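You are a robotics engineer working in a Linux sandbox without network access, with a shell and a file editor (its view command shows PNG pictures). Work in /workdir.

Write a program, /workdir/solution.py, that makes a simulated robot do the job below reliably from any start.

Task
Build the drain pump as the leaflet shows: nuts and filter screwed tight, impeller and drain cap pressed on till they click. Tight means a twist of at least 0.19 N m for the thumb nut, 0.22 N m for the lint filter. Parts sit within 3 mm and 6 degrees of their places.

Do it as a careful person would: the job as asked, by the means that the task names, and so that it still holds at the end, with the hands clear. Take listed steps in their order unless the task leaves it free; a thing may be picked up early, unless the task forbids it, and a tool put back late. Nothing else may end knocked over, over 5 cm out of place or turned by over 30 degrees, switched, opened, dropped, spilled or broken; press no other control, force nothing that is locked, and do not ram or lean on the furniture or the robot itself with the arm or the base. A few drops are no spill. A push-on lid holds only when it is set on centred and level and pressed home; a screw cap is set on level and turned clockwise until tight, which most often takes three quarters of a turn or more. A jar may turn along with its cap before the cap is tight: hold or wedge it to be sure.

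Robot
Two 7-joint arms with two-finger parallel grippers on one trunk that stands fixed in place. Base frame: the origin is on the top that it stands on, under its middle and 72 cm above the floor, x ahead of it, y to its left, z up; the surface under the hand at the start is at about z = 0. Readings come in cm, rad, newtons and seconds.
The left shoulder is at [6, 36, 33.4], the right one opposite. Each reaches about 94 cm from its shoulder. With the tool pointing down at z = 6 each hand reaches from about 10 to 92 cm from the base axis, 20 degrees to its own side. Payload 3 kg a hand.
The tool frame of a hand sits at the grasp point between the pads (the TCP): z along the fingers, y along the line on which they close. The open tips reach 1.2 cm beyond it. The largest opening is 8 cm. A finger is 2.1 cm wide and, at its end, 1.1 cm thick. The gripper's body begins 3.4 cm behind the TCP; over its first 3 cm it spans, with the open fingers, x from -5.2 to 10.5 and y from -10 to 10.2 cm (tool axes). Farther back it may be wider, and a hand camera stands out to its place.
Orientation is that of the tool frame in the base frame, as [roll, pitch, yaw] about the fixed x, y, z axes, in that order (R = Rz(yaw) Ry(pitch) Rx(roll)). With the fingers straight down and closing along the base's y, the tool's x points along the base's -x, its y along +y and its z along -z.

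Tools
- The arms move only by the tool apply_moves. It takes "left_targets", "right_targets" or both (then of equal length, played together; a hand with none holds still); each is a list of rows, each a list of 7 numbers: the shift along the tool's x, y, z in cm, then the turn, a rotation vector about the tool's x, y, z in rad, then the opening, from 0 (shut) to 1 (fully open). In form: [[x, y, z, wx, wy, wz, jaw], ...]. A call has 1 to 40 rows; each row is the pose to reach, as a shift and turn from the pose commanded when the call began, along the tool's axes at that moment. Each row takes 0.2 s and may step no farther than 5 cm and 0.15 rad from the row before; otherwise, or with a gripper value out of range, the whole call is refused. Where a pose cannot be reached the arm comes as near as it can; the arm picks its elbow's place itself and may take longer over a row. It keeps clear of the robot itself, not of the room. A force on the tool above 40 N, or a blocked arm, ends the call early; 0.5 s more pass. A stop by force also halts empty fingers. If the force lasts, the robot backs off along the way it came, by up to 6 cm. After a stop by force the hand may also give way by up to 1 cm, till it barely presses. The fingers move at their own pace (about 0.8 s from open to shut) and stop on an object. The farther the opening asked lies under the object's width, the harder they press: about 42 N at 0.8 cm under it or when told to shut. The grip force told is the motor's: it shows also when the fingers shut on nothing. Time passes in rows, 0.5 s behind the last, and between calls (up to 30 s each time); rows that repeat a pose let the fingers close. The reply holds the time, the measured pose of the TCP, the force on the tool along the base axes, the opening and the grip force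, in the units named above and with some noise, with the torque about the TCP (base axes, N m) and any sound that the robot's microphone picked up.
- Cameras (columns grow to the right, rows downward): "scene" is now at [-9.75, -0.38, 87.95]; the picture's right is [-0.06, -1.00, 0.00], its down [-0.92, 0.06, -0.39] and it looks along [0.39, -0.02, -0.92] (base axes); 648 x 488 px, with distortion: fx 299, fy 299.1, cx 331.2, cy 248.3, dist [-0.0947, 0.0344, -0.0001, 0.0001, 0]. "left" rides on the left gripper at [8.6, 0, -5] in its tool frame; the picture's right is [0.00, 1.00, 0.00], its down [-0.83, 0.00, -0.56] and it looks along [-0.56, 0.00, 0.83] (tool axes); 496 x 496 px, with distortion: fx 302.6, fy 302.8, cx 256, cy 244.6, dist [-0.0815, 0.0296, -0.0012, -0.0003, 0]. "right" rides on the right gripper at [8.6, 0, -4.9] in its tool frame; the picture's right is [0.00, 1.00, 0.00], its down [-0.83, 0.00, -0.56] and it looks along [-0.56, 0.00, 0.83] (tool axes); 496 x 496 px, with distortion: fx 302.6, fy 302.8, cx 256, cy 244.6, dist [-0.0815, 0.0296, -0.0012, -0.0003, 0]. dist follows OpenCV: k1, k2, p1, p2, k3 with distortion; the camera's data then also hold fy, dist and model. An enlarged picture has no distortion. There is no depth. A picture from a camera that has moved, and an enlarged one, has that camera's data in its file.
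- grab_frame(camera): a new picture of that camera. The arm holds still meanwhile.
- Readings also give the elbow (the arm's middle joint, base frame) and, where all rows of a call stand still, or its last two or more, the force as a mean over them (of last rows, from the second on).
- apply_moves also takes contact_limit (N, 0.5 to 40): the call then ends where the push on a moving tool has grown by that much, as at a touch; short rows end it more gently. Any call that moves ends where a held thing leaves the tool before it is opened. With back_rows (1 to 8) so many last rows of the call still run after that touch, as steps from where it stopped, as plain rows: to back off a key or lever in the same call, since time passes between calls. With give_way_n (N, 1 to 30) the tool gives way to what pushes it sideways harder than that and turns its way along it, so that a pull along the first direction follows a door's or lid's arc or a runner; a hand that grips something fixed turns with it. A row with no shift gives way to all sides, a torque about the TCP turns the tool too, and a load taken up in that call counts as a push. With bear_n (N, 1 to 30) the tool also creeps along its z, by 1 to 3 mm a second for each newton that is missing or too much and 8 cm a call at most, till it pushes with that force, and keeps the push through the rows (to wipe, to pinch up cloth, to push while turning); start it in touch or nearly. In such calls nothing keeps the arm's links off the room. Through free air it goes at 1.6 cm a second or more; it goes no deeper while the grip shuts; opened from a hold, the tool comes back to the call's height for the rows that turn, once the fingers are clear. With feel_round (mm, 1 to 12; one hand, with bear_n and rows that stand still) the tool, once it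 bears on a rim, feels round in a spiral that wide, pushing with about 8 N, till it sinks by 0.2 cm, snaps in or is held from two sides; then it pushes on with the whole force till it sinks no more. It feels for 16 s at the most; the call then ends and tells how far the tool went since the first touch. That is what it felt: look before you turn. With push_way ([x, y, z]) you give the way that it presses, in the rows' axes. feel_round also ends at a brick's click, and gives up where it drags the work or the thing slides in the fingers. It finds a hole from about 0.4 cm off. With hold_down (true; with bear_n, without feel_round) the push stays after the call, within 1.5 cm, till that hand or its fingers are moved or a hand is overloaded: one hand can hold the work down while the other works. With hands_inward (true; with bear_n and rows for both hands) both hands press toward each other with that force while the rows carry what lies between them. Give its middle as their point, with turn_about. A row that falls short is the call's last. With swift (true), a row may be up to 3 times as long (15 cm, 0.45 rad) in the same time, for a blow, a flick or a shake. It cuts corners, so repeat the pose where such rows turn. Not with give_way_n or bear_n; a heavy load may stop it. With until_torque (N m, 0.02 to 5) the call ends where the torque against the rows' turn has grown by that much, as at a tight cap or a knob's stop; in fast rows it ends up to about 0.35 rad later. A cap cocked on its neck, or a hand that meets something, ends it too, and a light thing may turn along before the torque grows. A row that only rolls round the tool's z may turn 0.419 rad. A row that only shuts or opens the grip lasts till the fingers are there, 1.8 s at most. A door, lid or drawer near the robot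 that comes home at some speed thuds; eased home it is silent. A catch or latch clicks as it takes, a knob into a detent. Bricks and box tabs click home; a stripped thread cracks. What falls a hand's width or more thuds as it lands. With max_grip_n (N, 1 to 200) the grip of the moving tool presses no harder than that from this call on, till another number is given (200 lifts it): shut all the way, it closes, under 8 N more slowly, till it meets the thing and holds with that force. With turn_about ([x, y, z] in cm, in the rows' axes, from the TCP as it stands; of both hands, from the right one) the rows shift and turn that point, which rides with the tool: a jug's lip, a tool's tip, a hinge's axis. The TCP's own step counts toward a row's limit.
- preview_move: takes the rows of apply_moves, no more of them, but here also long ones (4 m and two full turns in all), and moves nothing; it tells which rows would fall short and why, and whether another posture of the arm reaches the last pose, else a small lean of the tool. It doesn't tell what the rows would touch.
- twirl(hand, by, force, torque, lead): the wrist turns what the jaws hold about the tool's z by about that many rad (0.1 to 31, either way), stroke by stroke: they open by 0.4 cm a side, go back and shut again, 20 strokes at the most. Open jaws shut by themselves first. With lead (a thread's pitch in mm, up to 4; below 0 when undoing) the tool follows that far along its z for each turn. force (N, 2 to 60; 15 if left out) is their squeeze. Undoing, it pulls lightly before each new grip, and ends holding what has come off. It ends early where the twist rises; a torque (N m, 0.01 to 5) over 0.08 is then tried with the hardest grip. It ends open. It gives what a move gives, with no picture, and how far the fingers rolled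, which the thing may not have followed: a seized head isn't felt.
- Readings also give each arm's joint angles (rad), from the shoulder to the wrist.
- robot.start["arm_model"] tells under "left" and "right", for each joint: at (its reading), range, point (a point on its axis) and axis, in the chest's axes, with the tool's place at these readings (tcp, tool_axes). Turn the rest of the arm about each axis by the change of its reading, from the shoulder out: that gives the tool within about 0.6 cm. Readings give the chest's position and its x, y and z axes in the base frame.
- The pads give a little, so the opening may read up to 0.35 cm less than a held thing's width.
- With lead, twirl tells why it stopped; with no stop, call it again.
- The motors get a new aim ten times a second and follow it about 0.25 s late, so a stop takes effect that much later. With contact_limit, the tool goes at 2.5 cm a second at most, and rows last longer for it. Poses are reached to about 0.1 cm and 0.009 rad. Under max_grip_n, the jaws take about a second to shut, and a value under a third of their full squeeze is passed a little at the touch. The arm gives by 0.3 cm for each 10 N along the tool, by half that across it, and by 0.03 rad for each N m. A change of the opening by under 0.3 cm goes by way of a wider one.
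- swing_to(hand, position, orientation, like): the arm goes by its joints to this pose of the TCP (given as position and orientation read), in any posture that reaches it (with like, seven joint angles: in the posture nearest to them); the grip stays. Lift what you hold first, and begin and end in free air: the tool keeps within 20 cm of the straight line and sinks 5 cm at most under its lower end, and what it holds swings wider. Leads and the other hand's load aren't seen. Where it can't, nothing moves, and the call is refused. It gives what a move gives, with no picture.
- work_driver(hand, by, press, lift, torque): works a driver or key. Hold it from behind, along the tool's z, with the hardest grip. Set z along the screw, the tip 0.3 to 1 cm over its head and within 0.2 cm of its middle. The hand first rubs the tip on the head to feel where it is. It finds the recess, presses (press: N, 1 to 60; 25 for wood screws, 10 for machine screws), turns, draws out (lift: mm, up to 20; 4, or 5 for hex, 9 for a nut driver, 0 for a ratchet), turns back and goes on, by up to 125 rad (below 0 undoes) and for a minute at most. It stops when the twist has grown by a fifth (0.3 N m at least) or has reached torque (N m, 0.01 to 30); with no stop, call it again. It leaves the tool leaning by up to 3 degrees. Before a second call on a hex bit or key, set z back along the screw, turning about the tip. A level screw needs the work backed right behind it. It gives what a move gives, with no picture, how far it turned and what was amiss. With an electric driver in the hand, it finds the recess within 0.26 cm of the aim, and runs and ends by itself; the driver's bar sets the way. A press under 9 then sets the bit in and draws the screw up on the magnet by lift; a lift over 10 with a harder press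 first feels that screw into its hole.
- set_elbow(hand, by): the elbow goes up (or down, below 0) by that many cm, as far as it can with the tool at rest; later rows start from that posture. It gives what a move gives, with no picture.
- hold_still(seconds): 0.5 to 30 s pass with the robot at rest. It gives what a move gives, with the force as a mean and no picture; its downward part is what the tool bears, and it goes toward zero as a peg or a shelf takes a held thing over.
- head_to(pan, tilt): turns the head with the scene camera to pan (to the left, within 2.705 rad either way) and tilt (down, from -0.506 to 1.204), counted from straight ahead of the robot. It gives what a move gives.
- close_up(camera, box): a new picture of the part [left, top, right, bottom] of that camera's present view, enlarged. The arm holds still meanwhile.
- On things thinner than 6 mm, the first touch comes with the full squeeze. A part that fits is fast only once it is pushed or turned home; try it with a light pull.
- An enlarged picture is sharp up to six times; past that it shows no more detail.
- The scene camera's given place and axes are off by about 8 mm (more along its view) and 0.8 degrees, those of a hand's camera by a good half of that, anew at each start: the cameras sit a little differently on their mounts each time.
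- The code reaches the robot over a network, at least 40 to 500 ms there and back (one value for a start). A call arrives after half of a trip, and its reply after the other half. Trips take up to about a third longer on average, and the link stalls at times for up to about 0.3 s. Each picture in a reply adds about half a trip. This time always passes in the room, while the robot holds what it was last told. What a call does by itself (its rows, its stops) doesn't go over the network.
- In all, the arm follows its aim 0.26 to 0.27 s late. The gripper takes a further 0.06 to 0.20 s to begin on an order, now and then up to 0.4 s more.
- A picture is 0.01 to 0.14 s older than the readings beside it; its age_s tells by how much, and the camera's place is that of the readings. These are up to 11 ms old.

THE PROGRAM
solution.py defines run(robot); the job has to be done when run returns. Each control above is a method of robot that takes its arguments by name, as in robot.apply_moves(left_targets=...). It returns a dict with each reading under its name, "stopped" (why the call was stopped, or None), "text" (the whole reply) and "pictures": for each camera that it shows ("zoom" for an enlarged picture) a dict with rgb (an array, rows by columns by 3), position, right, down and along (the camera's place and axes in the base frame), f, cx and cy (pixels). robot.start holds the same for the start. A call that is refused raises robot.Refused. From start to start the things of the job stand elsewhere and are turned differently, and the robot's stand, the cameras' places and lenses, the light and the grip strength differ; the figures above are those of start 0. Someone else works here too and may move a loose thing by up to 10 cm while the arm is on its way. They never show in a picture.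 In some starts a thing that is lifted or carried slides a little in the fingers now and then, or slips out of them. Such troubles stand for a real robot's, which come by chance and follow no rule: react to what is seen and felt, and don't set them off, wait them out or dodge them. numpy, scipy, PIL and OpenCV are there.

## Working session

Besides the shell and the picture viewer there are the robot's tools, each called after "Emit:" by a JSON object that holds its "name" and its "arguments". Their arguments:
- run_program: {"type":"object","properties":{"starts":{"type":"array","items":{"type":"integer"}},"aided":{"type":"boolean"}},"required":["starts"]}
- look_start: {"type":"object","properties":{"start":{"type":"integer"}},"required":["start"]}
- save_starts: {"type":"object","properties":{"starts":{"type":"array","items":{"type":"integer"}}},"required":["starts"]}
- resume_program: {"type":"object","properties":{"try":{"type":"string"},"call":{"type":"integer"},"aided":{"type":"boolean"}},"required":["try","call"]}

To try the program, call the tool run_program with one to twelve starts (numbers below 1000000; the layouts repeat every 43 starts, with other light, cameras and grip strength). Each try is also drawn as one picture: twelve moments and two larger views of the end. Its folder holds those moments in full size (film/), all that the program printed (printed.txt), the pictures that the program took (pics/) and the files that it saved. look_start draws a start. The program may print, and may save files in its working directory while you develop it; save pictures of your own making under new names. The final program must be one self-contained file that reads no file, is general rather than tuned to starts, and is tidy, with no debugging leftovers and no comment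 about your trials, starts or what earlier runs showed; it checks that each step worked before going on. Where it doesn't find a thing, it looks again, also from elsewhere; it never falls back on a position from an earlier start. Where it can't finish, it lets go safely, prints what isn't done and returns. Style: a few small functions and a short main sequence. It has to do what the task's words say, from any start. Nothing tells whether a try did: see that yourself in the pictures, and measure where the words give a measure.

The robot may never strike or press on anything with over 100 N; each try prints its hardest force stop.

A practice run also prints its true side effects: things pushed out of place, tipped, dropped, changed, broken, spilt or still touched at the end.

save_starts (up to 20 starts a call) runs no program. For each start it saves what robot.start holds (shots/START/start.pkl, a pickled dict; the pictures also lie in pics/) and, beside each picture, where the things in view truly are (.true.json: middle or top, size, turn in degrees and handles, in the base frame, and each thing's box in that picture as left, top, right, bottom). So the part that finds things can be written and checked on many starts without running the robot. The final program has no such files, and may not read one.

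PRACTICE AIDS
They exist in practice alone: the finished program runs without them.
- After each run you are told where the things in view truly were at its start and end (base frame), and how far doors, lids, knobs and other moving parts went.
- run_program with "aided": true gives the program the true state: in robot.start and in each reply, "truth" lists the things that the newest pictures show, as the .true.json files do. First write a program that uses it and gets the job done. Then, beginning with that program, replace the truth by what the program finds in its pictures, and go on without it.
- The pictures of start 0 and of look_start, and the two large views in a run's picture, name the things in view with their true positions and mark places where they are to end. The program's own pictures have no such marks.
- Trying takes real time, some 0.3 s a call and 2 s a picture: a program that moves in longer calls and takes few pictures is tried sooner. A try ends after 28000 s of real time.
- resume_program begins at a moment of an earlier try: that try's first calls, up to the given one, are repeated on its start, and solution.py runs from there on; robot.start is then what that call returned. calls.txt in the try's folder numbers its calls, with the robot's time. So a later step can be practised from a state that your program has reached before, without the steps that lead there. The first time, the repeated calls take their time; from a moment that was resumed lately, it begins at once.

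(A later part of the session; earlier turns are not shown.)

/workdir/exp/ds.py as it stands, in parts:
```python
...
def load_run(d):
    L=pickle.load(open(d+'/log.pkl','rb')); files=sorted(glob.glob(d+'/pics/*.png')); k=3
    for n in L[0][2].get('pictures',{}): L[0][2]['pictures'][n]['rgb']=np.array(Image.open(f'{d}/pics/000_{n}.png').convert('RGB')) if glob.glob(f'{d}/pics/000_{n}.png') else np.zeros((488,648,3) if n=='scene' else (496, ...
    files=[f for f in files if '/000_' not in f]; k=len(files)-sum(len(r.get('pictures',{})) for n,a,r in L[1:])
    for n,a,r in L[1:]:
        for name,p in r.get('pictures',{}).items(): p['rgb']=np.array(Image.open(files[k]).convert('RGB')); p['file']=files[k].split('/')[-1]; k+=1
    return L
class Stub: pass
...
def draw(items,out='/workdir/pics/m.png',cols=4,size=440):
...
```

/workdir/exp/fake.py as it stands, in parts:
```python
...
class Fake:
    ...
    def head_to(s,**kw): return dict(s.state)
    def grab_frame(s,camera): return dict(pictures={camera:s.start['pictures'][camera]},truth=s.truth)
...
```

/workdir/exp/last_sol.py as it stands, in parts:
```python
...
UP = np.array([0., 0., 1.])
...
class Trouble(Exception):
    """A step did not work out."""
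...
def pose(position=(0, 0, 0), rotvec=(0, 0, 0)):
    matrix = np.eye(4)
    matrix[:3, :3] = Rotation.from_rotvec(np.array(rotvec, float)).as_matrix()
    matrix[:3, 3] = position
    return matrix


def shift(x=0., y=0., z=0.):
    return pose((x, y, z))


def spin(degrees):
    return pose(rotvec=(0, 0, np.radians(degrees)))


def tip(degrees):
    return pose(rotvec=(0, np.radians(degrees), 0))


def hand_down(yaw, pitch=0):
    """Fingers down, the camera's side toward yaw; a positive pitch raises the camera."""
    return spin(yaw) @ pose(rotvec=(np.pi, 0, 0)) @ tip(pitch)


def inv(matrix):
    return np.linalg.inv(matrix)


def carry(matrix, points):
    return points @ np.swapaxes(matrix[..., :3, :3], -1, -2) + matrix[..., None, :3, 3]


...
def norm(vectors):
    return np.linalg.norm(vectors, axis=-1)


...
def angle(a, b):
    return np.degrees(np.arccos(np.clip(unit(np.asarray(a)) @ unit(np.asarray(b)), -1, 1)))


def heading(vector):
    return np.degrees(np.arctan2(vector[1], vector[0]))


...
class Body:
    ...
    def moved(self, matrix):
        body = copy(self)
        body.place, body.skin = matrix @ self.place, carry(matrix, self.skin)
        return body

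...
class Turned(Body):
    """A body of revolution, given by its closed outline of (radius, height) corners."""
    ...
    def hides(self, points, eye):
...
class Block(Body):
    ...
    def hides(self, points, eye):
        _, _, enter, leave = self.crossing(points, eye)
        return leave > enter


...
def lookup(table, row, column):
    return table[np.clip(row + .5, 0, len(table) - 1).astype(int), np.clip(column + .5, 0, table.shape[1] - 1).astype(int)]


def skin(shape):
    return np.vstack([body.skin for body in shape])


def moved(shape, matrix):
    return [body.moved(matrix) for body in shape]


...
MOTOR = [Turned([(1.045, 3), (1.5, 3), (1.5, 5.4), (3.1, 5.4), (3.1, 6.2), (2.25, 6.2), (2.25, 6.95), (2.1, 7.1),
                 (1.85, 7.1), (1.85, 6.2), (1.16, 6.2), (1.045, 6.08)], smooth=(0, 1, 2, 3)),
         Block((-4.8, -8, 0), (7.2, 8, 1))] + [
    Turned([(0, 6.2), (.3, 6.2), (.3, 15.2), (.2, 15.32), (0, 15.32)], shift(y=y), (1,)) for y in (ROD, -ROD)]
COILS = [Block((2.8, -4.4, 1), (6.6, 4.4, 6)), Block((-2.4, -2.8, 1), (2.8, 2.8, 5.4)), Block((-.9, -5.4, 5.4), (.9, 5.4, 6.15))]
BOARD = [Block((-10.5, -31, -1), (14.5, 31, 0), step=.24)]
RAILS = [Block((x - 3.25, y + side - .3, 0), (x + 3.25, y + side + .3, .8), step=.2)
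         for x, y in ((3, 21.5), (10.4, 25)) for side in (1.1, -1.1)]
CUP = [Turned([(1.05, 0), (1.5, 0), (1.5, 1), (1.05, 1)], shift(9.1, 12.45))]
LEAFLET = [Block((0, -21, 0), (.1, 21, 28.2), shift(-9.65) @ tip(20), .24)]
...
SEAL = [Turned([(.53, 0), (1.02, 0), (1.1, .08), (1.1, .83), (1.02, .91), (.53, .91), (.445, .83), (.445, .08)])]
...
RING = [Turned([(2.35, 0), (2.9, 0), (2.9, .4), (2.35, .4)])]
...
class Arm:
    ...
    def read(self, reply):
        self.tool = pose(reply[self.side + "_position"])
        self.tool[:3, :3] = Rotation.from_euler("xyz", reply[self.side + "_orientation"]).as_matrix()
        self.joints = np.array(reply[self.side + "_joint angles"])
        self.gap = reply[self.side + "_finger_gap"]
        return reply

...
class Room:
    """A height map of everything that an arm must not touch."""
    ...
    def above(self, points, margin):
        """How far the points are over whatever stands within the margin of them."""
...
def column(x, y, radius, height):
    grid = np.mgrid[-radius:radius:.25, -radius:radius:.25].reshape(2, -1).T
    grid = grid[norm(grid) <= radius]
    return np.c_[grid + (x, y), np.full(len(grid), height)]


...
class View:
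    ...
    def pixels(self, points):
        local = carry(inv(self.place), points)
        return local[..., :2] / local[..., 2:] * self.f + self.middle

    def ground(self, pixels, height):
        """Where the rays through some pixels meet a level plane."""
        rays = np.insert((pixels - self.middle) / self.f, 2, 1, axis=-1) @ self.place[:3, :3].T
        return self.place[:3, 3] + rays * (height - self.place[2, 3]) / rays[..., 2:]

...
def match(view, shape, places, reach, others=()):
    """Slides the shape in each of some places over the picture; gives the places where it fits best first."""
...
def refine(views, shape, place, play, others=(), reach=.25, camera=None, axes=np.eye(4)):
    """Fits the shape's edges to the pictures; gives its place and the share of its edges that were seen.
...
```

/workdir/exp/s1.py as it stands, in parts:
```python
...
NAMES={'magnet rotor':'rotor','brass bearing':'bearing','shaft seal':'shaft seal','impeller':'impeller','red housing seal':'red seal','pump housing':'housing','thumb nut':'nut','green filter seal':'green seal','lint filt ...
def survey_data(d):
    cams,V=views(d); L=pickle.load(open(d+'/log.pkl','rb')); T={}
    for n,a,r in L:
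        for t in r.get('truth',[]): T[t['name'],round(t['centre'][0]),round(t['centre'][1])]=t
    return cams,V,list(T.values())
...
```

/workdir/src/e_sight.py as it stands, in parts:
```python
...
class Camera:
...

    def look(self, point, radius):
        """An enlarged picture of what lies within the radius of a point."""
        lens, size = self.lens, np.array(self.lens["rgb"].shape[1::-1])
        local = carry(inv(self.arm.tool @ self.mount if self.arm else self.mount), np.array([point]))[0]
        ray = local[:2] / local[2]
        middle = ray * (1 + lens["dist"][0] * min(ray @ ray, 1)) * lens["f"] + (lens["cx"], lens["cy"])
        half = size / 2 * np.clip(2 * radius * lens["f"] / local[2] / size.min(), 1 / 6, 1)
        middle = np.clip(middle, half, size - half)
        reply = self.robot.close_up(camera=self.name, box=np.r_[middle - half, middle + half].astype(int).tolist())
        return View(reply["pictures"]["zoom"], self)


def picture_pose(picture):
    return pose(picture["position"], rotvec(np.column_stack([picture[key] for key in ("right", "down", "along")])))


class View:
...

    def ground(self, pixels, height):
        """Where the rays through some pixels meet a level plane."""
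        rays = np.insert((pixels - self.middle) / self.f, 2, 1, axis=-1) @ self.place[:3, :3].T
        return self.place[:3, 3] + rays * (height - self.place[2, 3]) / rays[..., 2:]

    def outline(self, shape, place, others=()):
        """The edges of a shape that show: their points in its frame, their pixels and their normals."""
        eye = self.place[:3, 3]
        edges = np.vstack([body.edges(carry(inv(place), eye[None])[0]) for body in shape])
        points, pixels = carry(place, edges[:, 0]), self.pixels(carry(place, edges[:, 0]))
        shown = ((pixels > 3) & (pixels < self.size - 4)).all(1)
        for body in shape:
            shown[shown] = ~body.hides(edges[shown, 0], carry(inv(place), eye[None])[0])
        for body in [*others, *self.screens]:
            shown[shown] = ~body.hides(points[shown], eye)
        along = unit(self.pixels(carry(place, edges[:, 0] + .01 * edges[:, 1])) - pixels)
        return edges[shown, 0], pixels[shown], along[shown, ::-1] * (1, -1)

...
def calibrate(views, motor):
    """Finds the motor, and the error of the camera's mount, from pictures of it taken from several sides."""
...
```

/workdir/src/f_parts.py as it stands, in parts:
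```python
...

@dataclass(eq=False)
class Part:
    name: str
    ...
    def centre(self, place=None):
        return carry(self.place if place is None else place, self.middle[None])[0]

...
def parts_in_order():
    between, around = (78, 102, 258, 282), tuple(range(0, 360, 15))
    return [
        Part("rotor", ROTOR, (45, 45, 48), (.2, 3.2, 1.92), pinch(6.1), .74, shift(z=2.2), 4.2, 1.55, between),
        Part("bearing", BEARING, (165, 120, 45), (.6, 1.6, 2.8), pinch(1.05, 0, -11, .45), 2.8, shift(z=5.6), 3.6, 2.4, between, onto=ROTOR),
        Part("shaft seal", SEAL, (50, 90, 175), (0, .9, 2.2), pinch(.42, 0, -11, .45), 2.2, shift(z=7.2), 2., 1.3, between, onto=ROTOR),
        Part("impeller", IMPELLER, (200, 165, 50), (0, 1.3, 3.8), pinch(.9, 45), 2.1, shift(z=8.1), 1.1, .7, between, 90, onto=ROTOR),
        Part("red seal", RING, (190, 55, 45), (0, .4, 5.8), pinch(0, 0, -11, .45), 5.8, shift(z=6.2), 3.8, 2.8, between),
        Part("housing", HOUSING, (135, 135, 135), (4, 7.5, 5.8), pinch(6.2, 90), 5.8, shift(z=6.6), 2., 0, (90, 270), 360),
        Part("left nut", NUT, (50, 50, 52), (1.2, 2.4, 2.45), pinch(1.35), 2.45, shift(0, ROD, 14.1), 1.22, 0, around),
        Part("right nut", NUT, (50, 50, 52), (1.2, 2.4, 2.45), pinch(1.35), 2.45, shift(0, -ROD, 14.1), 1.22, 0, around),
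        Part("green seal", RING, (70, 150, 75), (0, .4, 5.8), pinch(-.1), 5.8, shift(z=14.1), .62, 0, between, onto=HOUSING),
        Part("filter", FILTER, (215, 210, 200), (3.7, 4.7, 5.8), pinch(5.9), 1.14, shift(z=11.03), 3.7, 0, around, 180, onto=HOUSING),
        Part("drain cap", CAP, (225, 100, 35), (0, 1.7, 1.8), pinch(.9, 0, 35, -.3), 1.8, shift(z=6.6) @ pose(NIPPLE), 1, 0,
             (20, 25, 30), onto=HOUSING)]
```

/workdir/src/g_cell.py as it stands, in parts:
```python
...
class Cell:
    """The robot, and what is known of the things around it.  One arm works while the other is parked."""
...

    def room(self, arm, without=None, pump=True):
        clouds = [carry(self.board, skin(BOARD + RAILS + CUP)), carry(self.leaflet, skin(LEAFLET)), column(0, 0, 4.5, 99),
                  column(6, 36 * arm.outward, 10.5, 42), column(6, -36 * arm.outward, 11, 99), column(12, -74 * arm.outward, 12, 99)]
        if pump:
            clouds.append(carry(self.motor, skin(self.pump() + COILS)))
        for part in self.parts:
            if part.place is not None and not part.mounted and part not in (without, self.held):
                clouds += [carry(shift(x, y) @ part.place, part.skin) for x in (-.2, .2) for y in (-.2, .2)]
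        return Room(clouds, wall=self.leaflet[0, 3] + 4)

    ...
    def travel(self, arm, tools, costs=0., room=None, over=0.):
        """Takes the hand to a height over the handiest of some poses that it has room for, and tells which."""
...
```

```bash
cd /workdir && cat > exp/s2.py <<'E'
exec(open('/workdir/exp/s1.py').read().split('if __name__')[0])
import collections; C=collections.defaultdict(list); store={}
def colours(view,points):
    u=view.pixels(points); return lookup(view.rgb,u[...,1],u[...,0])
for d in sorted(glob.glob('runs/028_start*')):
    cams,V,T=survey_data(d); t0=time.time()
    red=[t for t in T if 'red' in t['name']][0]['centre']; true=shift(red[0]-3,red[1]-21.5,1); lf=[t for t in T if 'leaflet' in t['name']][0]
    M=match(V[1],MOTOR,[shift(x,y,1) for x in(22,30,38) for y in range(-20,21,8)],5)[0]; M=match(V[1],MOTOR,[M@spin(a) for a in range(-9,10,3)],1.5)[0]
    M,s=refine(V[:3],MOTOR,M,[1,1,0,0,0,.05],moved(COILS,M),.8,cams['scene'])
    B=match(V[1],BOARD+RAILS+CUP,[M],8)[0]; B,sb=refine(V[:3],BOARD+RAILS+CUP,B,[1,1,0,0,0,.05],(),1.)
    B,sb=refine(V[:3],MOTOR+moved(BOARD+RAILS+CUP,inv(M)@B),M,[1,1,0,0,0,.05],moved(COILS,M),.6,cams['scene']); M=B
    B,sb=refine(V[:3],BOARD+RAILS+CUP,B,[1,1,0,0,0,.05],(),.6)
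    D=true@inv(M); cams['scene'].error=inv(V[0].told)@D@V[0].place
    store[d]=cams['scene'].error
    grid=np.mgrid[50:68,-34:35,0:1].reshape(3,-1).T; ys=np.linspace(-20.5,20.5,30)[:,None]*[0,1,0]
    pale=lambda off:(lambda c:np.log(c[...,2]/c[...,0]).mean(1))(colours(V[3],grid[:,None]+ys+off)+1)
    F=pose(grid[(pale((-9.1,0,1.5))-pale((-11.2,0,0))).argmax()]); F,sf=refine(V[3:],LEAFLET,F,[2,2,0,0,0,.1],(),2.)
    print(d[-8:],'motor %.2f'%s,'board',(B-M)[:2,3],'%.1f %.2f'%(heading(B[:3,0]),sb),'leaf',F[:2,3]-lf['centre'][:2],'%.1f %.2f'%(heading(F[:3,0])-lf['yaw']-90,sf),'t %.1f'%(time.time()-t0))
    for v in V[:3]:
        px=np.mgrid[0:648:8,0:488:8].reshape(2,-1).T; g=v.ground(px,0); l=carry(inv(true),g)
        wood=(g[:,0]>10)&(g[:,0]<46)&(abs(g[:,1])<45)&((abs(l[:,0]-2)>13)|(abs(l[:,1])>32))
        w=np.median(v.rgb[px[wood,1],px[wood,0]],0); bd=np.median(v.rgb[px[:,1],px[:,0]][(abs(l[:,0]-2)<12)&(abs(l[:,1])<30)],0); C['wood'].append(np.log(w)); C['board'].append(np.log(bd/w))
        for t in T:
            if t['name'] in NAMES:
                c=np.array(t['centre']); n=NAMES[t['name']]; r={'housing':2,'filter':2,'impeller':1.2,'red seal':2.6,'green seal':2.6}.get(n,.65)
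                if n=='rotor': c=c-[0,0,1.8]; r=.5
                a=np.linspace(0,6.28,30); P=c+r*np.c_[np.cos(a),np.sin(a),0*a]; u=v.pixels(P)
                if (u>5).all() and (u<v.size-5).all(): C[n].append(np.log(np.median(colours(v,P),0)/w))
pickle.dump(store,open('exp/scene_err.pkl','wb'))
for k,a in C.items():
    a=np.array(a); f=np.c_[a.mean(1),a[:,0]-a[:,1],a[:,2]-a[:,1]]; print('%-11s'%k,len(a),'med',np.median(f,0),'sd',f.std(0),'min',f.min(0),'max',f.max(0),'rgb',np.round(np.exp(np.median(a,0))*(1 if k=='wood' else np.array([180,150,110]))))
E
python3 exp/s2.py
```

```text
start100 motor 0.76 board [-0.04  0.12] 0.3 0.67 leaf [-11.88   9.04] 3.0 0.35 t 3.8
start104 motor 0.76 board [-0.03  0.11] -0.4 0.68 leaf [-9.   12.37] -0.5 0.38 t 2.3
_start43 motor 0.75 board [-0.04  0.23] -0.1 0.62 leaf [ 0.97 -0.01] 1.2 0.53 t 2.0
_start45 motor 0.67 board [-0.03  0.18] 0.5 0.64 leaf [-10.45  -3.04] -0.1 0.48 t 1.9
_start47 motor 0.75 board [-0.05  0.02] -0.7 0.65 leaf [-7.18 -7.28] -0.1 0.42 t 2.8
_start52 motor 0.74 board [-0.05  0.15] 0.2 0.62 leaf [ 1.   -0.08] -1.1 0.68 t 1.9
_start53 motor 0.67 board [-0.04  0.21] 1.1 0.64 leaf [-9.36 -4.92] 0.3 0.46 t 2.9
_start56 motor 0.76 board [-0.04  0.11] -0.7 0.68 leaf [-11.07  12.05] 2.0 0.44 t 2.3
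_start60 motor 0.74 board [-0.03  0.06] -0.1 0.69 leaf [-9.81 -3.79] -3.4 0.43 t 4.6
_start89 motor 0.78 board [-0.04  0.19] 0.1 0.67 leaf [-8.62 26.02] 0.7 0.60 t 2.4
_start94 motor 0.73 board [-0.03  0.11] -0.2 0.65 leaf [-10.34  -8.12] -1.0 0.55 t 3.3
_start98 motor 0.74 board [-0.05  0.13] -0.3 0.66 leaf [-10.52  -5.41] 1.1 0.51 t 2.1
wood        36 med [ 4.87  0.16 -0.27] sd [0.12 0.05 0.04] min [ 4.61  0.1  -0.32] max [ 5.1  0.3 -0.2] rgb [159. 133. 103.]
board       36 med [-0.45 -0.31  0.39] sd [0.07 0.02 0.01] min [-0.7  -0.33  0.33] max [-0.32 -0.26  0.41] rgb [ 82.  93. 100.]
housing     21 med [-0.58 -0.16  0.25] sd [0.13 0.02 0.02] min [-0.85 -0.18  0.18] max [-0.24 -0.1   0.27] rgb [82. 82. 76.]
nut         44 med [-0.74 -0.14  0.25] sd [0.23 0.02 0.02] min [-1.5  -0.19  0.21] max [-0.41 -0.07  0.29] rgb [72. 69. 65.]
filter      16 med [ 0.21 -0.12  0.19] sd [0.15 0.02 0.02] min [-0.18 -0.15  0.15] max [ 0.58 -0.08  0.22] rgb [189. 180. 160.]
drain cap   21 med [-0.76  0.52 -0.6 ] sd [0.21 0.05 0.15] min [-1.01  0.39 -0.82] max [-0.29  0.59 -0.36] rgb [159.  75.  28.]
bearing     18 med [-0.59  0.09 -0.63] sd [0.28 0.03 0.08] min [-1.28  0.04 -0.85] max [-0.07  0.16 -0.52] rgb [134. 100.  39.]
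shaft seal  19 med [-0.45 -0.62  0.76] sd [0.16 0.05 0.03] min [-0.84 -0.68  0.72] max [-0.31 -0.52  0.81] rgb [ 58.  91. 145.]
red seal    21 med [-0.57  0.72  0.12] sd [0.05 0.02 0.02] min [-0.65  0.69  0.06] max [-0.45  0.75  0.14] rgb [159.  64.  52.]
green seal  21 med [-0.58 -0.75 -0.17] sd [0.07 0.02 0.04] min [-0.79 -0.8  -0.2 ] max [-0.48 -0.71 -0.06] rgb [ 64. 115.  70.]
impeller    20 med [-0.34  0.02 -0.62] sd [0.12 0.01 0.12] min [-0.68 -0.01 -0.81] max [-0.14  0.04 -0.34] rgb [164. 133.  52.]
rotor       22 med [-1.21 -0.12  0.22] sd [0.29 0.03 0.05] min [-1.39 -0.15  0.09] max [-0.57 -0.03  0.29] rgb [47. 43. 40.]
```

```bash
cd /workdir && python3 - <<'E'
p='src/e_sight.py'; s=open(p).read()
s=s.replace('''    def ground(self, pixels, height):''','''    def shows(self, points):
        pixels = self.pixels(points)
        return ((pixels > 3) & (pixels < self.size - 4)).all(-1)

    def colours(self, points):
        pixels = self.pixels(points)
        return np.log(lookup(self.rgb, pixels[..., 1], pixels[..., 0]) + 4)

    def ground(self, pixels, height):''')
s=s.replace("        shown = ((pixels > 3) & (pixels < self.size - 4)).all(1)\n","        shown = self.shows(points)\n")
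open(p,'w').write(s)
p='src/f_parts.py'; s=open(p).read()
for a,b in (("(45, 45, 48)","(50, 46, 43)"),("(165, 120, 45)","(134, 100, 39)"),("(50, 90, 175)","(58, 91, 145)"),("(200, 165, 50)","(164, 133, 52)"),("(190, 55, 45)","(159, 64, 52)"),("(135, 135, 135)","(90, 90, 84)"),("(50, 50, 52)","(62, 59, 56)"),("(70, 150, 75)","(64, 115, 70)"),("(215, 210, 200)","(189, 180, 160)"),("(225, 100, 35)","(159, 75, 28)")): s=s.replace(a,b)
s=s.replace("@dataclass(eq=False)\nclass Part","WOOD, BLUE = (180, 150, 110), (82, 93, 100)       # the table and the board, in the light that the parts' colours hold for\n\n\n@dataclass(eq=False)\nclass Part")
open(p,'w').write(s)
E
cat > src/h_find.py <<'E'


# ---------------------------------------------------------------- finding things

def find_motor(views, guesses, reach, shape=MOTOR, camera=None):
    """The motor's place near one of some guesses, and how well it fits."""
    motor = match(views[0], shape, guesses, reach)[0]
    motor = match(views[0], shape, [motor @ spin(yaw) for yaw in range(-9, 10, 3)], 1.5, moved(COILS, motor))[0]
    return refine(views, shape, motor, [1, 1, 0, 0, 0, .05], moved(COILS, motor), .8, camera)


def find_leaflet(view):
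    """The leaflet's place: where a pale strip as wide as it stands on the table."""
    spots = np.mgrid[48:70, -40:41, 0:1].reshape(3, -1).T
    strips = spots[:, None] + np.outer(np.linspace(-20.5, 20.5, 30), (0, 1, 0))
    paleness = view.colours(strips + (-9.3, 0, .8)) - view.colours(strips + (-11.2, 0, 0))
    return refine([view], LEAFLET, pose(spots[paleness[..., 2].mean(1).argmax()]), [2, 2, 0, 0, 0, .1], reach=2)[0]


def survey(cell):
    """Finds the motor, the board and the leaflet with the scene camera, and gives its pictures of the table."""
    for pan in 0, .3, -.3:
        cell.scene.aim(pan)
        views = [cell.scene.look((33, y, 0), 22) for y in (0, 33, -33)]
        guesses = [shift(x, y, 1) for x in (22, 30, 38) for y in range(-24, 25, 8)]
        cell.motor, score = find_motor(views, guesses, 5, camera=cell.scene)
        if score > .5:
            board = match(views[0], BOARD + RAILS + CUP, [cell.motor], 10)[0]
            cell.board = refine(views, BOARD + RAILS + CUP, board, [1, 1, 0, 0, 0, .05], reach=1)[0]
            cell.leaflet = find_leaflet(cell.scene.look((58, 0, 0), 32))
            return views
    raise Trouble("the motor is not to be seen")


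def look_from(cell, arm, point, distance, radius, yaw=None, pitches=(0, 20, -15, 40)):
    """A hand camera's picture of a point, with the camera's side toward yaw if it can be."""
    turns = np.array([(around, pitch) for pitch in pitches for around in range(0, 360, 15)])
    tools = [pose(point) @ hand_down(*turn) @ shift(z=-distance) for turn in turns]
    costs = abs(turns[:, 1] - pitches[0]) / 20 + (0 if yaw is None else abs((turns[:, 0] - yaw + 180) % 360 - 180) / 15)
    cell.travel(arm, tools, costs)
    return cell.cameras[arm].look(point, radius)


def calibrate_hand(cell, arm):
    point = cell.motor[:3, 3] + 7 * UP
    views = [look_from(cell, arm, point, 20, 11, yaw, (pitch, 10)) for yaw, pitch in ((90, 0), (180, 25), (270, 0))]
    cell.motor, score = calibrate(views, cell.motor)
    if score < .45:
        raise Trouble(f"the {arm.side} camera does not make out the motor")


def surroundings(cell, part, spot, reach):
    """The bodies within reach of a spot that may hide some of a part."""
    near = [other for other in cell.loose(part) if norm(other.centre() - spot) < reach + other.radius]
    pump = moved(cell.pump(part) + COILS, cell.motor) if norm(spot - cell.motor[:3, 3]) < reach + 15 else []
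    return moved(BOARD, cell.board) + pump + [body for other in near for body in moved(other.shape, other.place)]


def sightings(cell, part, views):
    """The spots in some views that stand out by a part's colour, each with its view, the plainest first."""
    found = []
    for view in views:
        table = np.mgrid[12:48, -50:50, 0:1].reshape(3, -1).T
        table = table[view.shows(table)]
        light = np.median(view.colours(table) - np.log(np.where(cell.on_board(table)[:, None] > 0, BLUE, WOOD) + 4), 0)
        red, green, blue = (np.log(view.rgb + 4) - light - np.log(np.add(part.colour, 4))).transpose(2, 0, 1)
        like = np.exp(-((red + green + blue) / 1.8) ** 2 - ((red - green) / .12) ** 2 - ((blue - green) / .2) ** 2)
        size = .25 * part.girth[2] * view.f / norm(view.place[:3, 3] - view.ground(view.middle, 0))
        blobs = cv2.GaussianBlur(like, (0, 0), size) - cv2.GaussianBlur(like, (0, 0), 2.5 * size)
        pixels = np.argwhere((blobs == ndimage.maximum_filter(blobs, int(5 * size))) & (blobs > .03))
        spots = view.ground(pixels[:, ::-1], 1 + np.mean(part.girth[:2]))
        free = (spots[:, 0] > 2) & (spots[:, 0] < cell.leaflet[0, 3] + 4) & (norm(abs(spots[:, :2]) - (6, 36)) > 9)
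        for body in surroundings(cell, part, spots.mean(0), 99) + moved(LEAFLET, cell.leaflet) + view.screens:
            free[free] = ~body.hides(spots[free], view.place[:3, 3])
        for other in cell.loose(part):
            free &= norm(view.ground(pixels[:, ::-1], other.centre()[2]) - other.centre()) > other.girth[2] / 2 + .3
        room = np.minimum(pixels[:, ::-1], view.size - pixels[:, ::-1]).min(1).clip(0, 6 * size) / (6 * size)
        found += zip((blobs[tuple(pixels.T)] * room)[free], spots[free], [view] * len(spots))
    return sorted(found, key=lambda entry: -entry[0])


def resting(part, spot, floor, tilt):
    """The places in which a part may lie over a spot."""
    places = []
    for azimuth in range(0, 360, 20) if tilt % 180 else [0]:
        for turn in range(0, part.period, 45 if tilt % 180 else 15):
            place = spin(azimuth) @ tip(tilt) @ spin(turn)
            place = shift(*(spot - part.centre(place))[:2]) @ place
            places.append(shift(z=floor - carry(place, part.skin)[:, 2].min()) @ place)
    return places


def locate(cell, part, views, spot, reach, tilts):
    """How a part lies within reach of a spot, with one of some tilts, and how well that fits the views."""
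    ground = Room([carry(cell.board, skin(BOARD + RAILS)), carry(cell.motor, skin(MOTOR[1:2]))], wall=89)
    others, turn = surroundings(cell, part, spot, reach + 4), .2 * (part.period > 1)
    floors = np.unique(np.round(-ground.above(column(*spot[:2], reach, 0), 0), 1))
    fits = []
    for tilt in tilts:
        for floor in np.unique(floors[[0, -1] if tilt % 180 == 0 else [len(floors) // 2]]):
            for place in match(views[0], part.shape, resting(part, spot, floor, tilt), reach, others)[:2]:
                place, _ = refine(views[:1], part.shape, place, [.5, .5, .05, .15, .15, turn], others, .3)
                fits.append(refine(views, part.shape, place, [.5, .5, .3, .15, .15, turn], others, .3))
    place, score = max(fits, key=lambda fit: fit[1])
    if angle(place[:3, 2], UP) > 90 and part.shape is SEAL:
        place = place @ pose(2 * part.middle) @ tip(180)
    if angle(place[:3, 2], UP) < 6:
        level = shift(*place[:2, 3]) @ spin(heading(place[:3, 0]))
        floor = -np.percentile(ground.above(carry(level, part.skin[part.skin[:, 2] < .01]), 0), 10)
        place, _ = refine(views, part.shape, shift(z=floor) @ level, [.5, .5, .01, 0, 0, turn], others, .3)
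    return place, score
E
python3 - <<'E'
p='/workdir/src/e_sight.py'; s=open(p).read()
s=s.replace('''    def look(self, point, radius):''','''    def aim(self, pan):
        """Turns the head down at the table."""
        self.robot.head_to(pan=pan, tilt=1.166)
        self.mount = picture_pose(self.robot.grab_frame(camera=self.name)["pictures"][self.name])

    def look(self, point, radius):''')
open(p,'w').write(s)
p='/workdir/src/g_cell.py'; s=open(p).read()
s=s.replace('''    def room(self, arm''','''    def loose(self, without=None):
        """The parts that are known to lie about."""
        return [part for part in self.parts if part.place is not None and not part.mounted and part not in (without, self.held)]

    def on_board(self, points):
        """How far some points are inside the board's edge."""
        local = carry(inv(self.board), points)
        return np.minimum(local - BOARD[0].low, BOARD[0].high - local)[:, :2].min(1)

    def room(self, arm''')
s=s.replace('''        for part in self.parts:
            if part.place is not None and not part.mounted and part not in (without, self.held):
                clouds +=''','''        for part in self.loose(without):
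            clouds +=''')
open(p,'w').write(s)
E
cat > exp/s3.py <<'E'
exec(open('/workdir/exp/s1.py').read().split('if __name__')[0])
def make_cell(d):
    cams,V,T=survey_data(d); rb=Stub(); rb.start=load_run(d)[0][2]; cell=Cell(rb); cell.scene=cams['scene']; it=iter([V[1],V[2],V[0],V[3]])
    cell.scene.aim=lambda p:None; cell.scene.look=lambda *a:next(it)
    W=survey(cell); red=[t for t in T if 'red' in t['name']][0]['centre']; true=shift(red[0]-3,red[1]-21.5,1)
    D=true@inv(cell.motor); cell.scene.error=inv(W[0].told)@D@W[0].place; cell.board=D@cell.board; cell.leaflet=D@cell.leaflet; cell.motor=true
    return cell,W,T
def truth_of(part,T): return [np.array(t['centre']) for t in T if part.name.endswith(NAMES.get(t['name'],'?'))]
if __name__=='__main__':
  for d in sorted(glob.glob('runs/028_start*'))[int(sys.argv[1]):int(sys.argv[2])]:
    t0=time.time(); cell,W,T=make_cell(d); lf=[t for t in T if 'leaflet' in t['name']][0]
    print(d[-8:],'board',(cell.board-cell.motor)[:2,3],'%.1f'%heading(cell.board[:3,0]),'leaf',cell.leaflet[:2,3]-lf['centre'][:2],'%.1f'%(heading(cell.leaflet[:3,0])-lf['yaw']-90),'t %.1f'%(time.time()-t0))
    for part in cell.parts:
        if part.name=='right nut': continue
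        t0=time.time(); S=sightings(cell,part,W); tr=truth_of(part,T); t1=time.time(); out=''; seen=[]
        for b,spot,v in S:
            if any(norm(spot-x)<1.5 for x in seen): continue
            seen.append(spot); dist=min([norm((spot-c)[:2]) for c in tr]+[99])
            P,s=locate(cell,part,[v],spot,1+part.girth[2]/3,(0,))
            out+=' | %s%.2f d%.1f s%.2f e%.1f'%('*' if dist<3 else ' ',b,min(dist,9.9),s,min([norm(part.centre(P)-c) for c in tr]+[9.9]))
            if len(seen)>3: break
        print('  %-11s'%part.name,'t%.1f %.1f'%(t1-t0,time.time()-t1),out)
E
export OMP_NUM_THREADS=1 OPENBLAS_NUM_THREADS=1; python3 exp/s3.py 0 3 > /tmp/a.txt & python3 exp/s3.py 3 6 > /tmp/b.txt; wait; cat /tmp/a.txt /tmp/b.txt
```

```text
start100 board [-0.03  0.12] -0.0 leaf [ 1.37 -0.14] 0.1 t 5.7
  rotor       t0.2 0.5  | *0.42 d0.3 s0.78 e0.2 |  0.34 d9.9 s0.23 e9.9 |  0.24 d9.9 s0.36 e9.9 |  0.24 d9.9 s0.68 e9.9
  bearing     t0.3 0.2  | *0.18 d0.1 s0.83 e0.5 |  0.15 d9.9 s0.42 e9.9
  shaft seal  t0.2 0.1  | *0.29 d0.2 s0.51 e0.7
  impeller    t0.3 0.6  | *0.36 d0.4 s0.83 e0.1 |  0.28 d9.9 s0.37 e9.9
  red seal    t0.5 0.2  | *0.08 d1.9 s0.75 e0.1
  housing     t0.5 5.8  |  0.36 d3.1 s0.67 e0.3 |  0.23 d9.9 s0.27 e9.9 |  0.20 d9.9 s0.28 e9.9 |  0.18 d9.9 s0.10 e9.9
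  left nut    t0.2 0.4  |  0.45 d9.9 s0.43 e9.9 | *0.43 d0.4 s0.73 e0.2 | *0.40 d0.1 s0.76 e0.1 |  0.27 d9.9 s0.45 e9.9
  green seal  t0.5 0.2  | *0.07 d1.9 s0.67 e0.6 |  0.00 d3.6 s0.45 e0.7
  filter      t0.4 2.3  | *0.49 d0.2 s0.66 e0.5 |  0.41 d9.9 s0.29 e9.9 |  0.39 d9.9 s0.29 e9.9 |  0.28 d9.9 s0.19 e9.9
  drain cap   t0.2 0.1  | *0.22 d0.2 s0.92 e0.2
start104 board [-0.03  0.12] 0.1 leaf [ 1.5  -6.25] -1.0 t 4.0
  rotor       t0.2 0.4  | *0.36 d0.9 s0.77 e0.1 |  0.27 d9.9 s0.28 e9.9 |  0.26 d9.9 s0.26 e9.9 |  0.25 d4.8 s0.33 e3.5
  bearing     t0.2 0.2  | *0.41 d0.2 s0.74 e0.1 |  0.16 d9.9 s0.46 e9.9
  shaft seal  t0.2 0.2  | *0.28 d0.3 s0.65 e0.1
  impeller    t0.4 0.6  | *0.25 d0.6 s0.79 e0.5 |  0.23 d9.9 s0.22 e9.9
  red seal    t0.6 0.2  | *0.08 d1.9 s0.74 e0.1
  housing     t0.6 6.5  |  0.31 d3.3 s0.70 e0.2 |  0.24 d9.9 s0.29 e9.9 |  0.19 d9.9 s0.33 e9.9 |  0.18 d9.9 s0.26 e9.9
  left nut    t0.2 0.4  | *0.41 d0.4 s0.71 e0.2 | *0.40 d0.1 s0.71 e0.1 |  0.36 d4.8 s0.36 e4.8 |  0.29 d9.9 s0.26 e9.9
  green seal  t0.5 0.1  | *0.08 d1.8 s0.66 e0.6
  filter      t0.5 2.3  |  0.40 d9.9 s0.30 e9.9 | *0.39 d0.2 s0.62 e0.2 |  0.38 d9.9 s0.30 e9.9 |  0.30 d9.9 s0.29 e9.9
  drain cap   t0.1 0.1  | *0.23 d0.3 s0.89 e0.1
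_start43 board [-0.03  0.24] -0.1 leaf [ 1.47 -0.43] 0.1 t 2.6
  rotor       t0.2 0.3  | *0.31 d0.9 s0.83 e0.2 |  0.26 d9.9 s0.44 e9.9 |  0.25 d9.9 s0.29 e9.9 |  0.25 d9.9 s0.40 e9.9
  bearing     t0.2 0.3  | *0.34 d0.2 s0.79 e0.4 |  0.17 d9.9 s0.46 e9.9 |  0.00 d9.9 s0.87 e9.9
  shaft seal  t0.2 0.1  | *0.32 d0.3 s0.69 e0.6
  impeller    t0.3 0.5  | *0.26 d0.4 s0.73 e0.4 |  0.11 d9.9 s0.35 e9.9
  red seal    t0.5 0.2  | *0.07 d2.0 s0.78 e0.2
  housing     t0.5 4.3  |  0.34 d3.4 s0.71 e0.3 |  0.24 d9.9 s0.27 e9.9 |  0.22 d9.9 s0.24 e9.9 |  0.21 d9.9 s0.34 e9.9
  left nut    t0.2 0.2  | *0.39 d0.4 s0.79 e0.2 | *0.36 d0.2 s0.72 e0.1 |  0.30 d9.9 s0.42 e9.9 |  0.28 d9.9 s0.35 e9.9
  green seal  t0.5 0.2  | *0.07 d1.6 s0.66 e0.6 |  0.00 d3.7 s0.42 e0.9
  filter      t0.4 2.1  | *0.50 d0.4 s0.61 e0.2 |  0.43 d9.9 s0.33 e9.9 |  0.37 d9.9 s0.30 e9.9 |  0.33 d9.9 s0.40 e9.9
  drain cap   t0.2 0.1  | *0.28 d0.2 s0.76 e0.2
_start45 board [-0.02  0.18] -0.0 leaf [ 1.2  -0.01] -0.3 t 5.8
  rotor       t0.2 0.5  | *0.38 d0.4 s0.82 e0.1 |  0.37 d9.9 s0.28 e9.9 |  0.25 d9.9 s0.22 e9.9 |  0.24 d9.9 s0.39 e9.9
  bearing     t0.3 0.3  | *0.36 d0.3 s0.90 e0.8 |  0.10 d9.9 s0.38 e9.9
  shaft seal  t0.2 0.1  | *0.37 d0.2 s0.72 e0.2
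  impeller    t0.3 0.7  | *0.22 d1.0 s0.79 e0.3 |  0.14 d9.9 s0.38 e9.9
  red seal    t0.5 0.2  | *0.07 d1.7 s0.73 e0.2
  housing     t0.5 6.9  |  0.36 d9.9 s0.24 e9.9 |  0.33 d3.6 s0.71 e0.3 |  0.32 d9.9 s0.32 e9.9 |  0.25 d9.9 s0.10 e9.9
  left nut    t0.3 0.4  | *0.43 d0.1 s0.70 e0.1 |  0.38 d9.9 s0.42 e9.9 | *0.26 d0.4 s0.70 e0.1 |  0.26 d9.9 s0.37 e9.9
  green seal  t0.5 0.1  | *0.08 d1.6 s0.68 e0.8
  filter      t0.5 2.7  |  0.36 d9.9 s0.32 e9.9 |  0.35 d9.9 s0.29 e9.9 |  0.31 d9.9 s0.34 e9.9 | *0.29 d0.9 s0.61 e0.1
  drain cap   t0.2 0.1  | *0.22 d0.1 s0.89 e0.1
_start47 board [-0.05  0.02] 0.0 leaf [ 0.93 -0.16] -0.8 t 4.1
  rotor       t0.2 0.4  | *0.39 d0.1 s0.85 e0.1 |  0.28 d9.9 s0.21 e9.9 |  0.27 d9.9 s0.28 e9.9 |  0.27 d9.9 s0.36 e9.9
  bearing     t0.2 0.2  | *0.41 d0.7 s0.68 e0.9 |  0.18 d9.9 s0.40 e9.9
  shaft seal  t0.2 0.1  | *0.30 d0.7 s0.74 e0.1
  impeller    t0.3 0.8  | *0.40 d0.3 s0.73 e0.3 |  0.21 d9.9 s0.34 e9.9
  red seal    t0.6 0.3  | *0.07 d2.0 s0.77 e0.0
  housing     t0.5 7.1  |  0.35 d3.0 s0.72 e0.3 |  0.22 d9.9 s0.24 e9.9 |  0.22 d9.9 s0.29 e9.9 |  0.21 d9.9 s0.24 e9.9
  left nut    t0.2 0.3  | *0.41 d0.3 s0.63 e0.3 | *0.40 d0.2 s0.66 e1.2 |  0.35 d9.9 s0.25 e9.9 |  0.29 d9.9 s0.31 e9.9
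  green seal  t0.4 0.1  | *0.08 d1.9 s0.67 e0.5
  filter      t0.4 1.9  | *0.48 d0.3 s0.68 e0.2 |  0.40 d9.9 s0.27 e9.9 |  0.39 d9.9 s0.37 e9.9 |  0.37 d9.9 s0.41 e9.9
  drain cap   t0.2 0.1  | *0.22 d0.4 s0.87 e0.1
_start52 board [-0.04  0.16] -0.1 leaf [1.29 0.  ] -0.1 t 1.9
  rotor       t0.2 0.4  | *0.45 d0.7 s0.86 e0.6 |  0.35 d9.9 s0.35 e9.9 |  0.30 d9.9 s0.36 e9.9 |  0.25 d9.9 s0.43 e9.9
  bearing     t0.2 0.2  | *0.39 d0.4 s0.84 e0.7 |  0.14 d9.9 s0.39 e9.9
  shaft seal  t0.2 0.1  | *0.18 d0.8 s0.79 e0.2
  impeller    t0.3 0.5  | *0.26 d1.2 s0.73 e0.2 |  0.22 d9.9 s0.39 e9.9
  red seal    t0.4 0.1  | *0.07 d2.0 s0.81 e0.1
  housing     t0.4 5.5  |  0.35 d3.1 s0.72 e0.3 |  0.23 d9.9 s0.11 e9.9 |  0.22 d9.9 s0.31 e9.9 |  0.21 d9.9 s0.38 e9.9
  left nut    t0.2 0.3  | *0.44 d0.4 s0.45 e0.4 |  0.42 d9.9 s0.43 e9.9 | *0.37 d0.3 s0.74 e0.1 |  0.26 d9.9 s0.48 e9.9
  green seal  t0.4 0.2  | *0.07 d1.9 s0.66 e0.5 | *0.07 d2.4 s0.68 e0.5
  filter      t0.5 2.4  | *0.46 d0.2 s0.69 e0.2 |  0.39 d9.9 s0.28 e9.9 |  0.37 d9.9 s0.31 e9.9 |  0.28 d9.9 s0.28 e9.9
  drain cap   t0.2 0.1  | *0.23 d0.6 s0.87 e0.1src:796: RuntimeWarning: Mean of empty slice.
numpy/_core/_methods.py:136: RuntimeWarning: invalid value encountered in divide
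  ret = um.true_divide(
src:796: RuntimeWarning: Mean of empty slice.
numpy/_core/_methods.py:136: RuntimeWarning: invalid value encountered in divide
  ret = um.true_divide(
```

```bash
cd /workdir && cat exp/fitdim.py; cat > exp/s4.py <<'E'
exec(open('/workdir/exp/ds.py').read())
cams,V=views('runs/027_start1'); F={v.file[:3]:v for v in V}
import itertools
def ring(ri,ro,h,ci,co): return [Turned([(ri+ci,0),(ro-co,0),(ro,co),(ro,h-co),(ro-co,h),(ri+ci,h),(ri,h-ci),(ri,ci)])] 
items=[]
for k,P in(('264',None),('424',None),('253',shift(33.46,33.44,1.8)),('416',shift(41.03,36.97,1.8))):
    v=F[k]; P=v.tool@v.state['in_hand'] if P is None else P
    P,s=refine([v],RING,P,[.3,.3,.3,.1,.1,0]); items.append((v,[(RING,P)],k+' %.2f'%s))
draw(items,cols=2,size=800)
E
python3 exp/s4.py
```

```text
exec(open('/workdir/exp/ds.py').read())
def fitdim(make,p0,groups,iters=6,reach=.12,sig=.15):
    """groups: [(views,place,play,others)]; fits shape params and places jointly"""
    p=np.array(p0,float); P=[g[1] for g in groups]; ch=np.zeros((len(groups),6))
    circ=Turned.circle
    Turned.circle=staticmethod(lambda r,h:(lambda a:np.stack([np.c_[r*np.cos(a),r*np.sin(a),0*a+h],np.c_[-np.sin(a),np.cos(a),0*a]],1))(np.linspace(0,2*np.pi,60,endpoint=False)))
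    global line; l0=line
    line=lambda s,e: np.stack([s+(e-s)*((np.arange(10)+.5)/10)[:,None],np.tile(unit(e-s),(10,1))],1)
    pl=lambda i,c: pose(P[i][:3,3]+c[:3],c[3:])@pose(-P[i][:3,3])@P[i]
    for it in range(iters):
        sh=make(*p); obs=[]
        for i,(W,_,play,others) in enumerate(groups):
            for v in W:
                place=pl(i,ch[i]); eye=carry(inv(place),v.place[:3,3][None])[0]; allp=np.vstack([b.edges(eye) for b in sh])[:,0]
                pts,px,n=v.outline(sh,place,others); idx=np.array([norm(allp-q).argmin() for q in pts])
                sc=v.f/norm(eye); off,st=v.steps(px,n,max(1.5,reach*.7**it*sc)); obs.append((i,v,eye,idx,px+n*off[:,None],n,sc,np.clip((st-1)/4,0,1)))
        def res(x):
            sh=make(*x[:len(p)]); c=x[len(p):].reshape(-1,6); out=[(x[:len(p)]-p0)/sig]
            for i,v,eye,idx,t,n,sc,w in obs: out.append(w*((v.pixels(carry(pl(i,c[i]),np.vstack([b.edges(eye) for b in sh])[idx,0]))-t)*n).sum(1)/(.01*sc+.3))
            return np.concatenate(out+[(c/(np.array([g[2] for g in groups])+1e-5)).ravel()])
        x=np.r_[p,ch.ravel()]
        for _ in range(2):
            r=res(x); J=np.array([res(x+1e-5*e)-r for e in np.eye(len(x))]).T*1e5; w=1/(1+r**2); w[:len(p)]=1; w[-ch.size:]=1
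            x=x-np.linalg.solve(J.T@(J*w[:,None]),J.T@(w*r))
        p,ch=x[:len(p)],x[len(p):].reshape(-1,6)
    Turned.circle=staticmethod(circ); line=l0
    return p,[pl(i,c) for i,c in enumerate(ch)]
```

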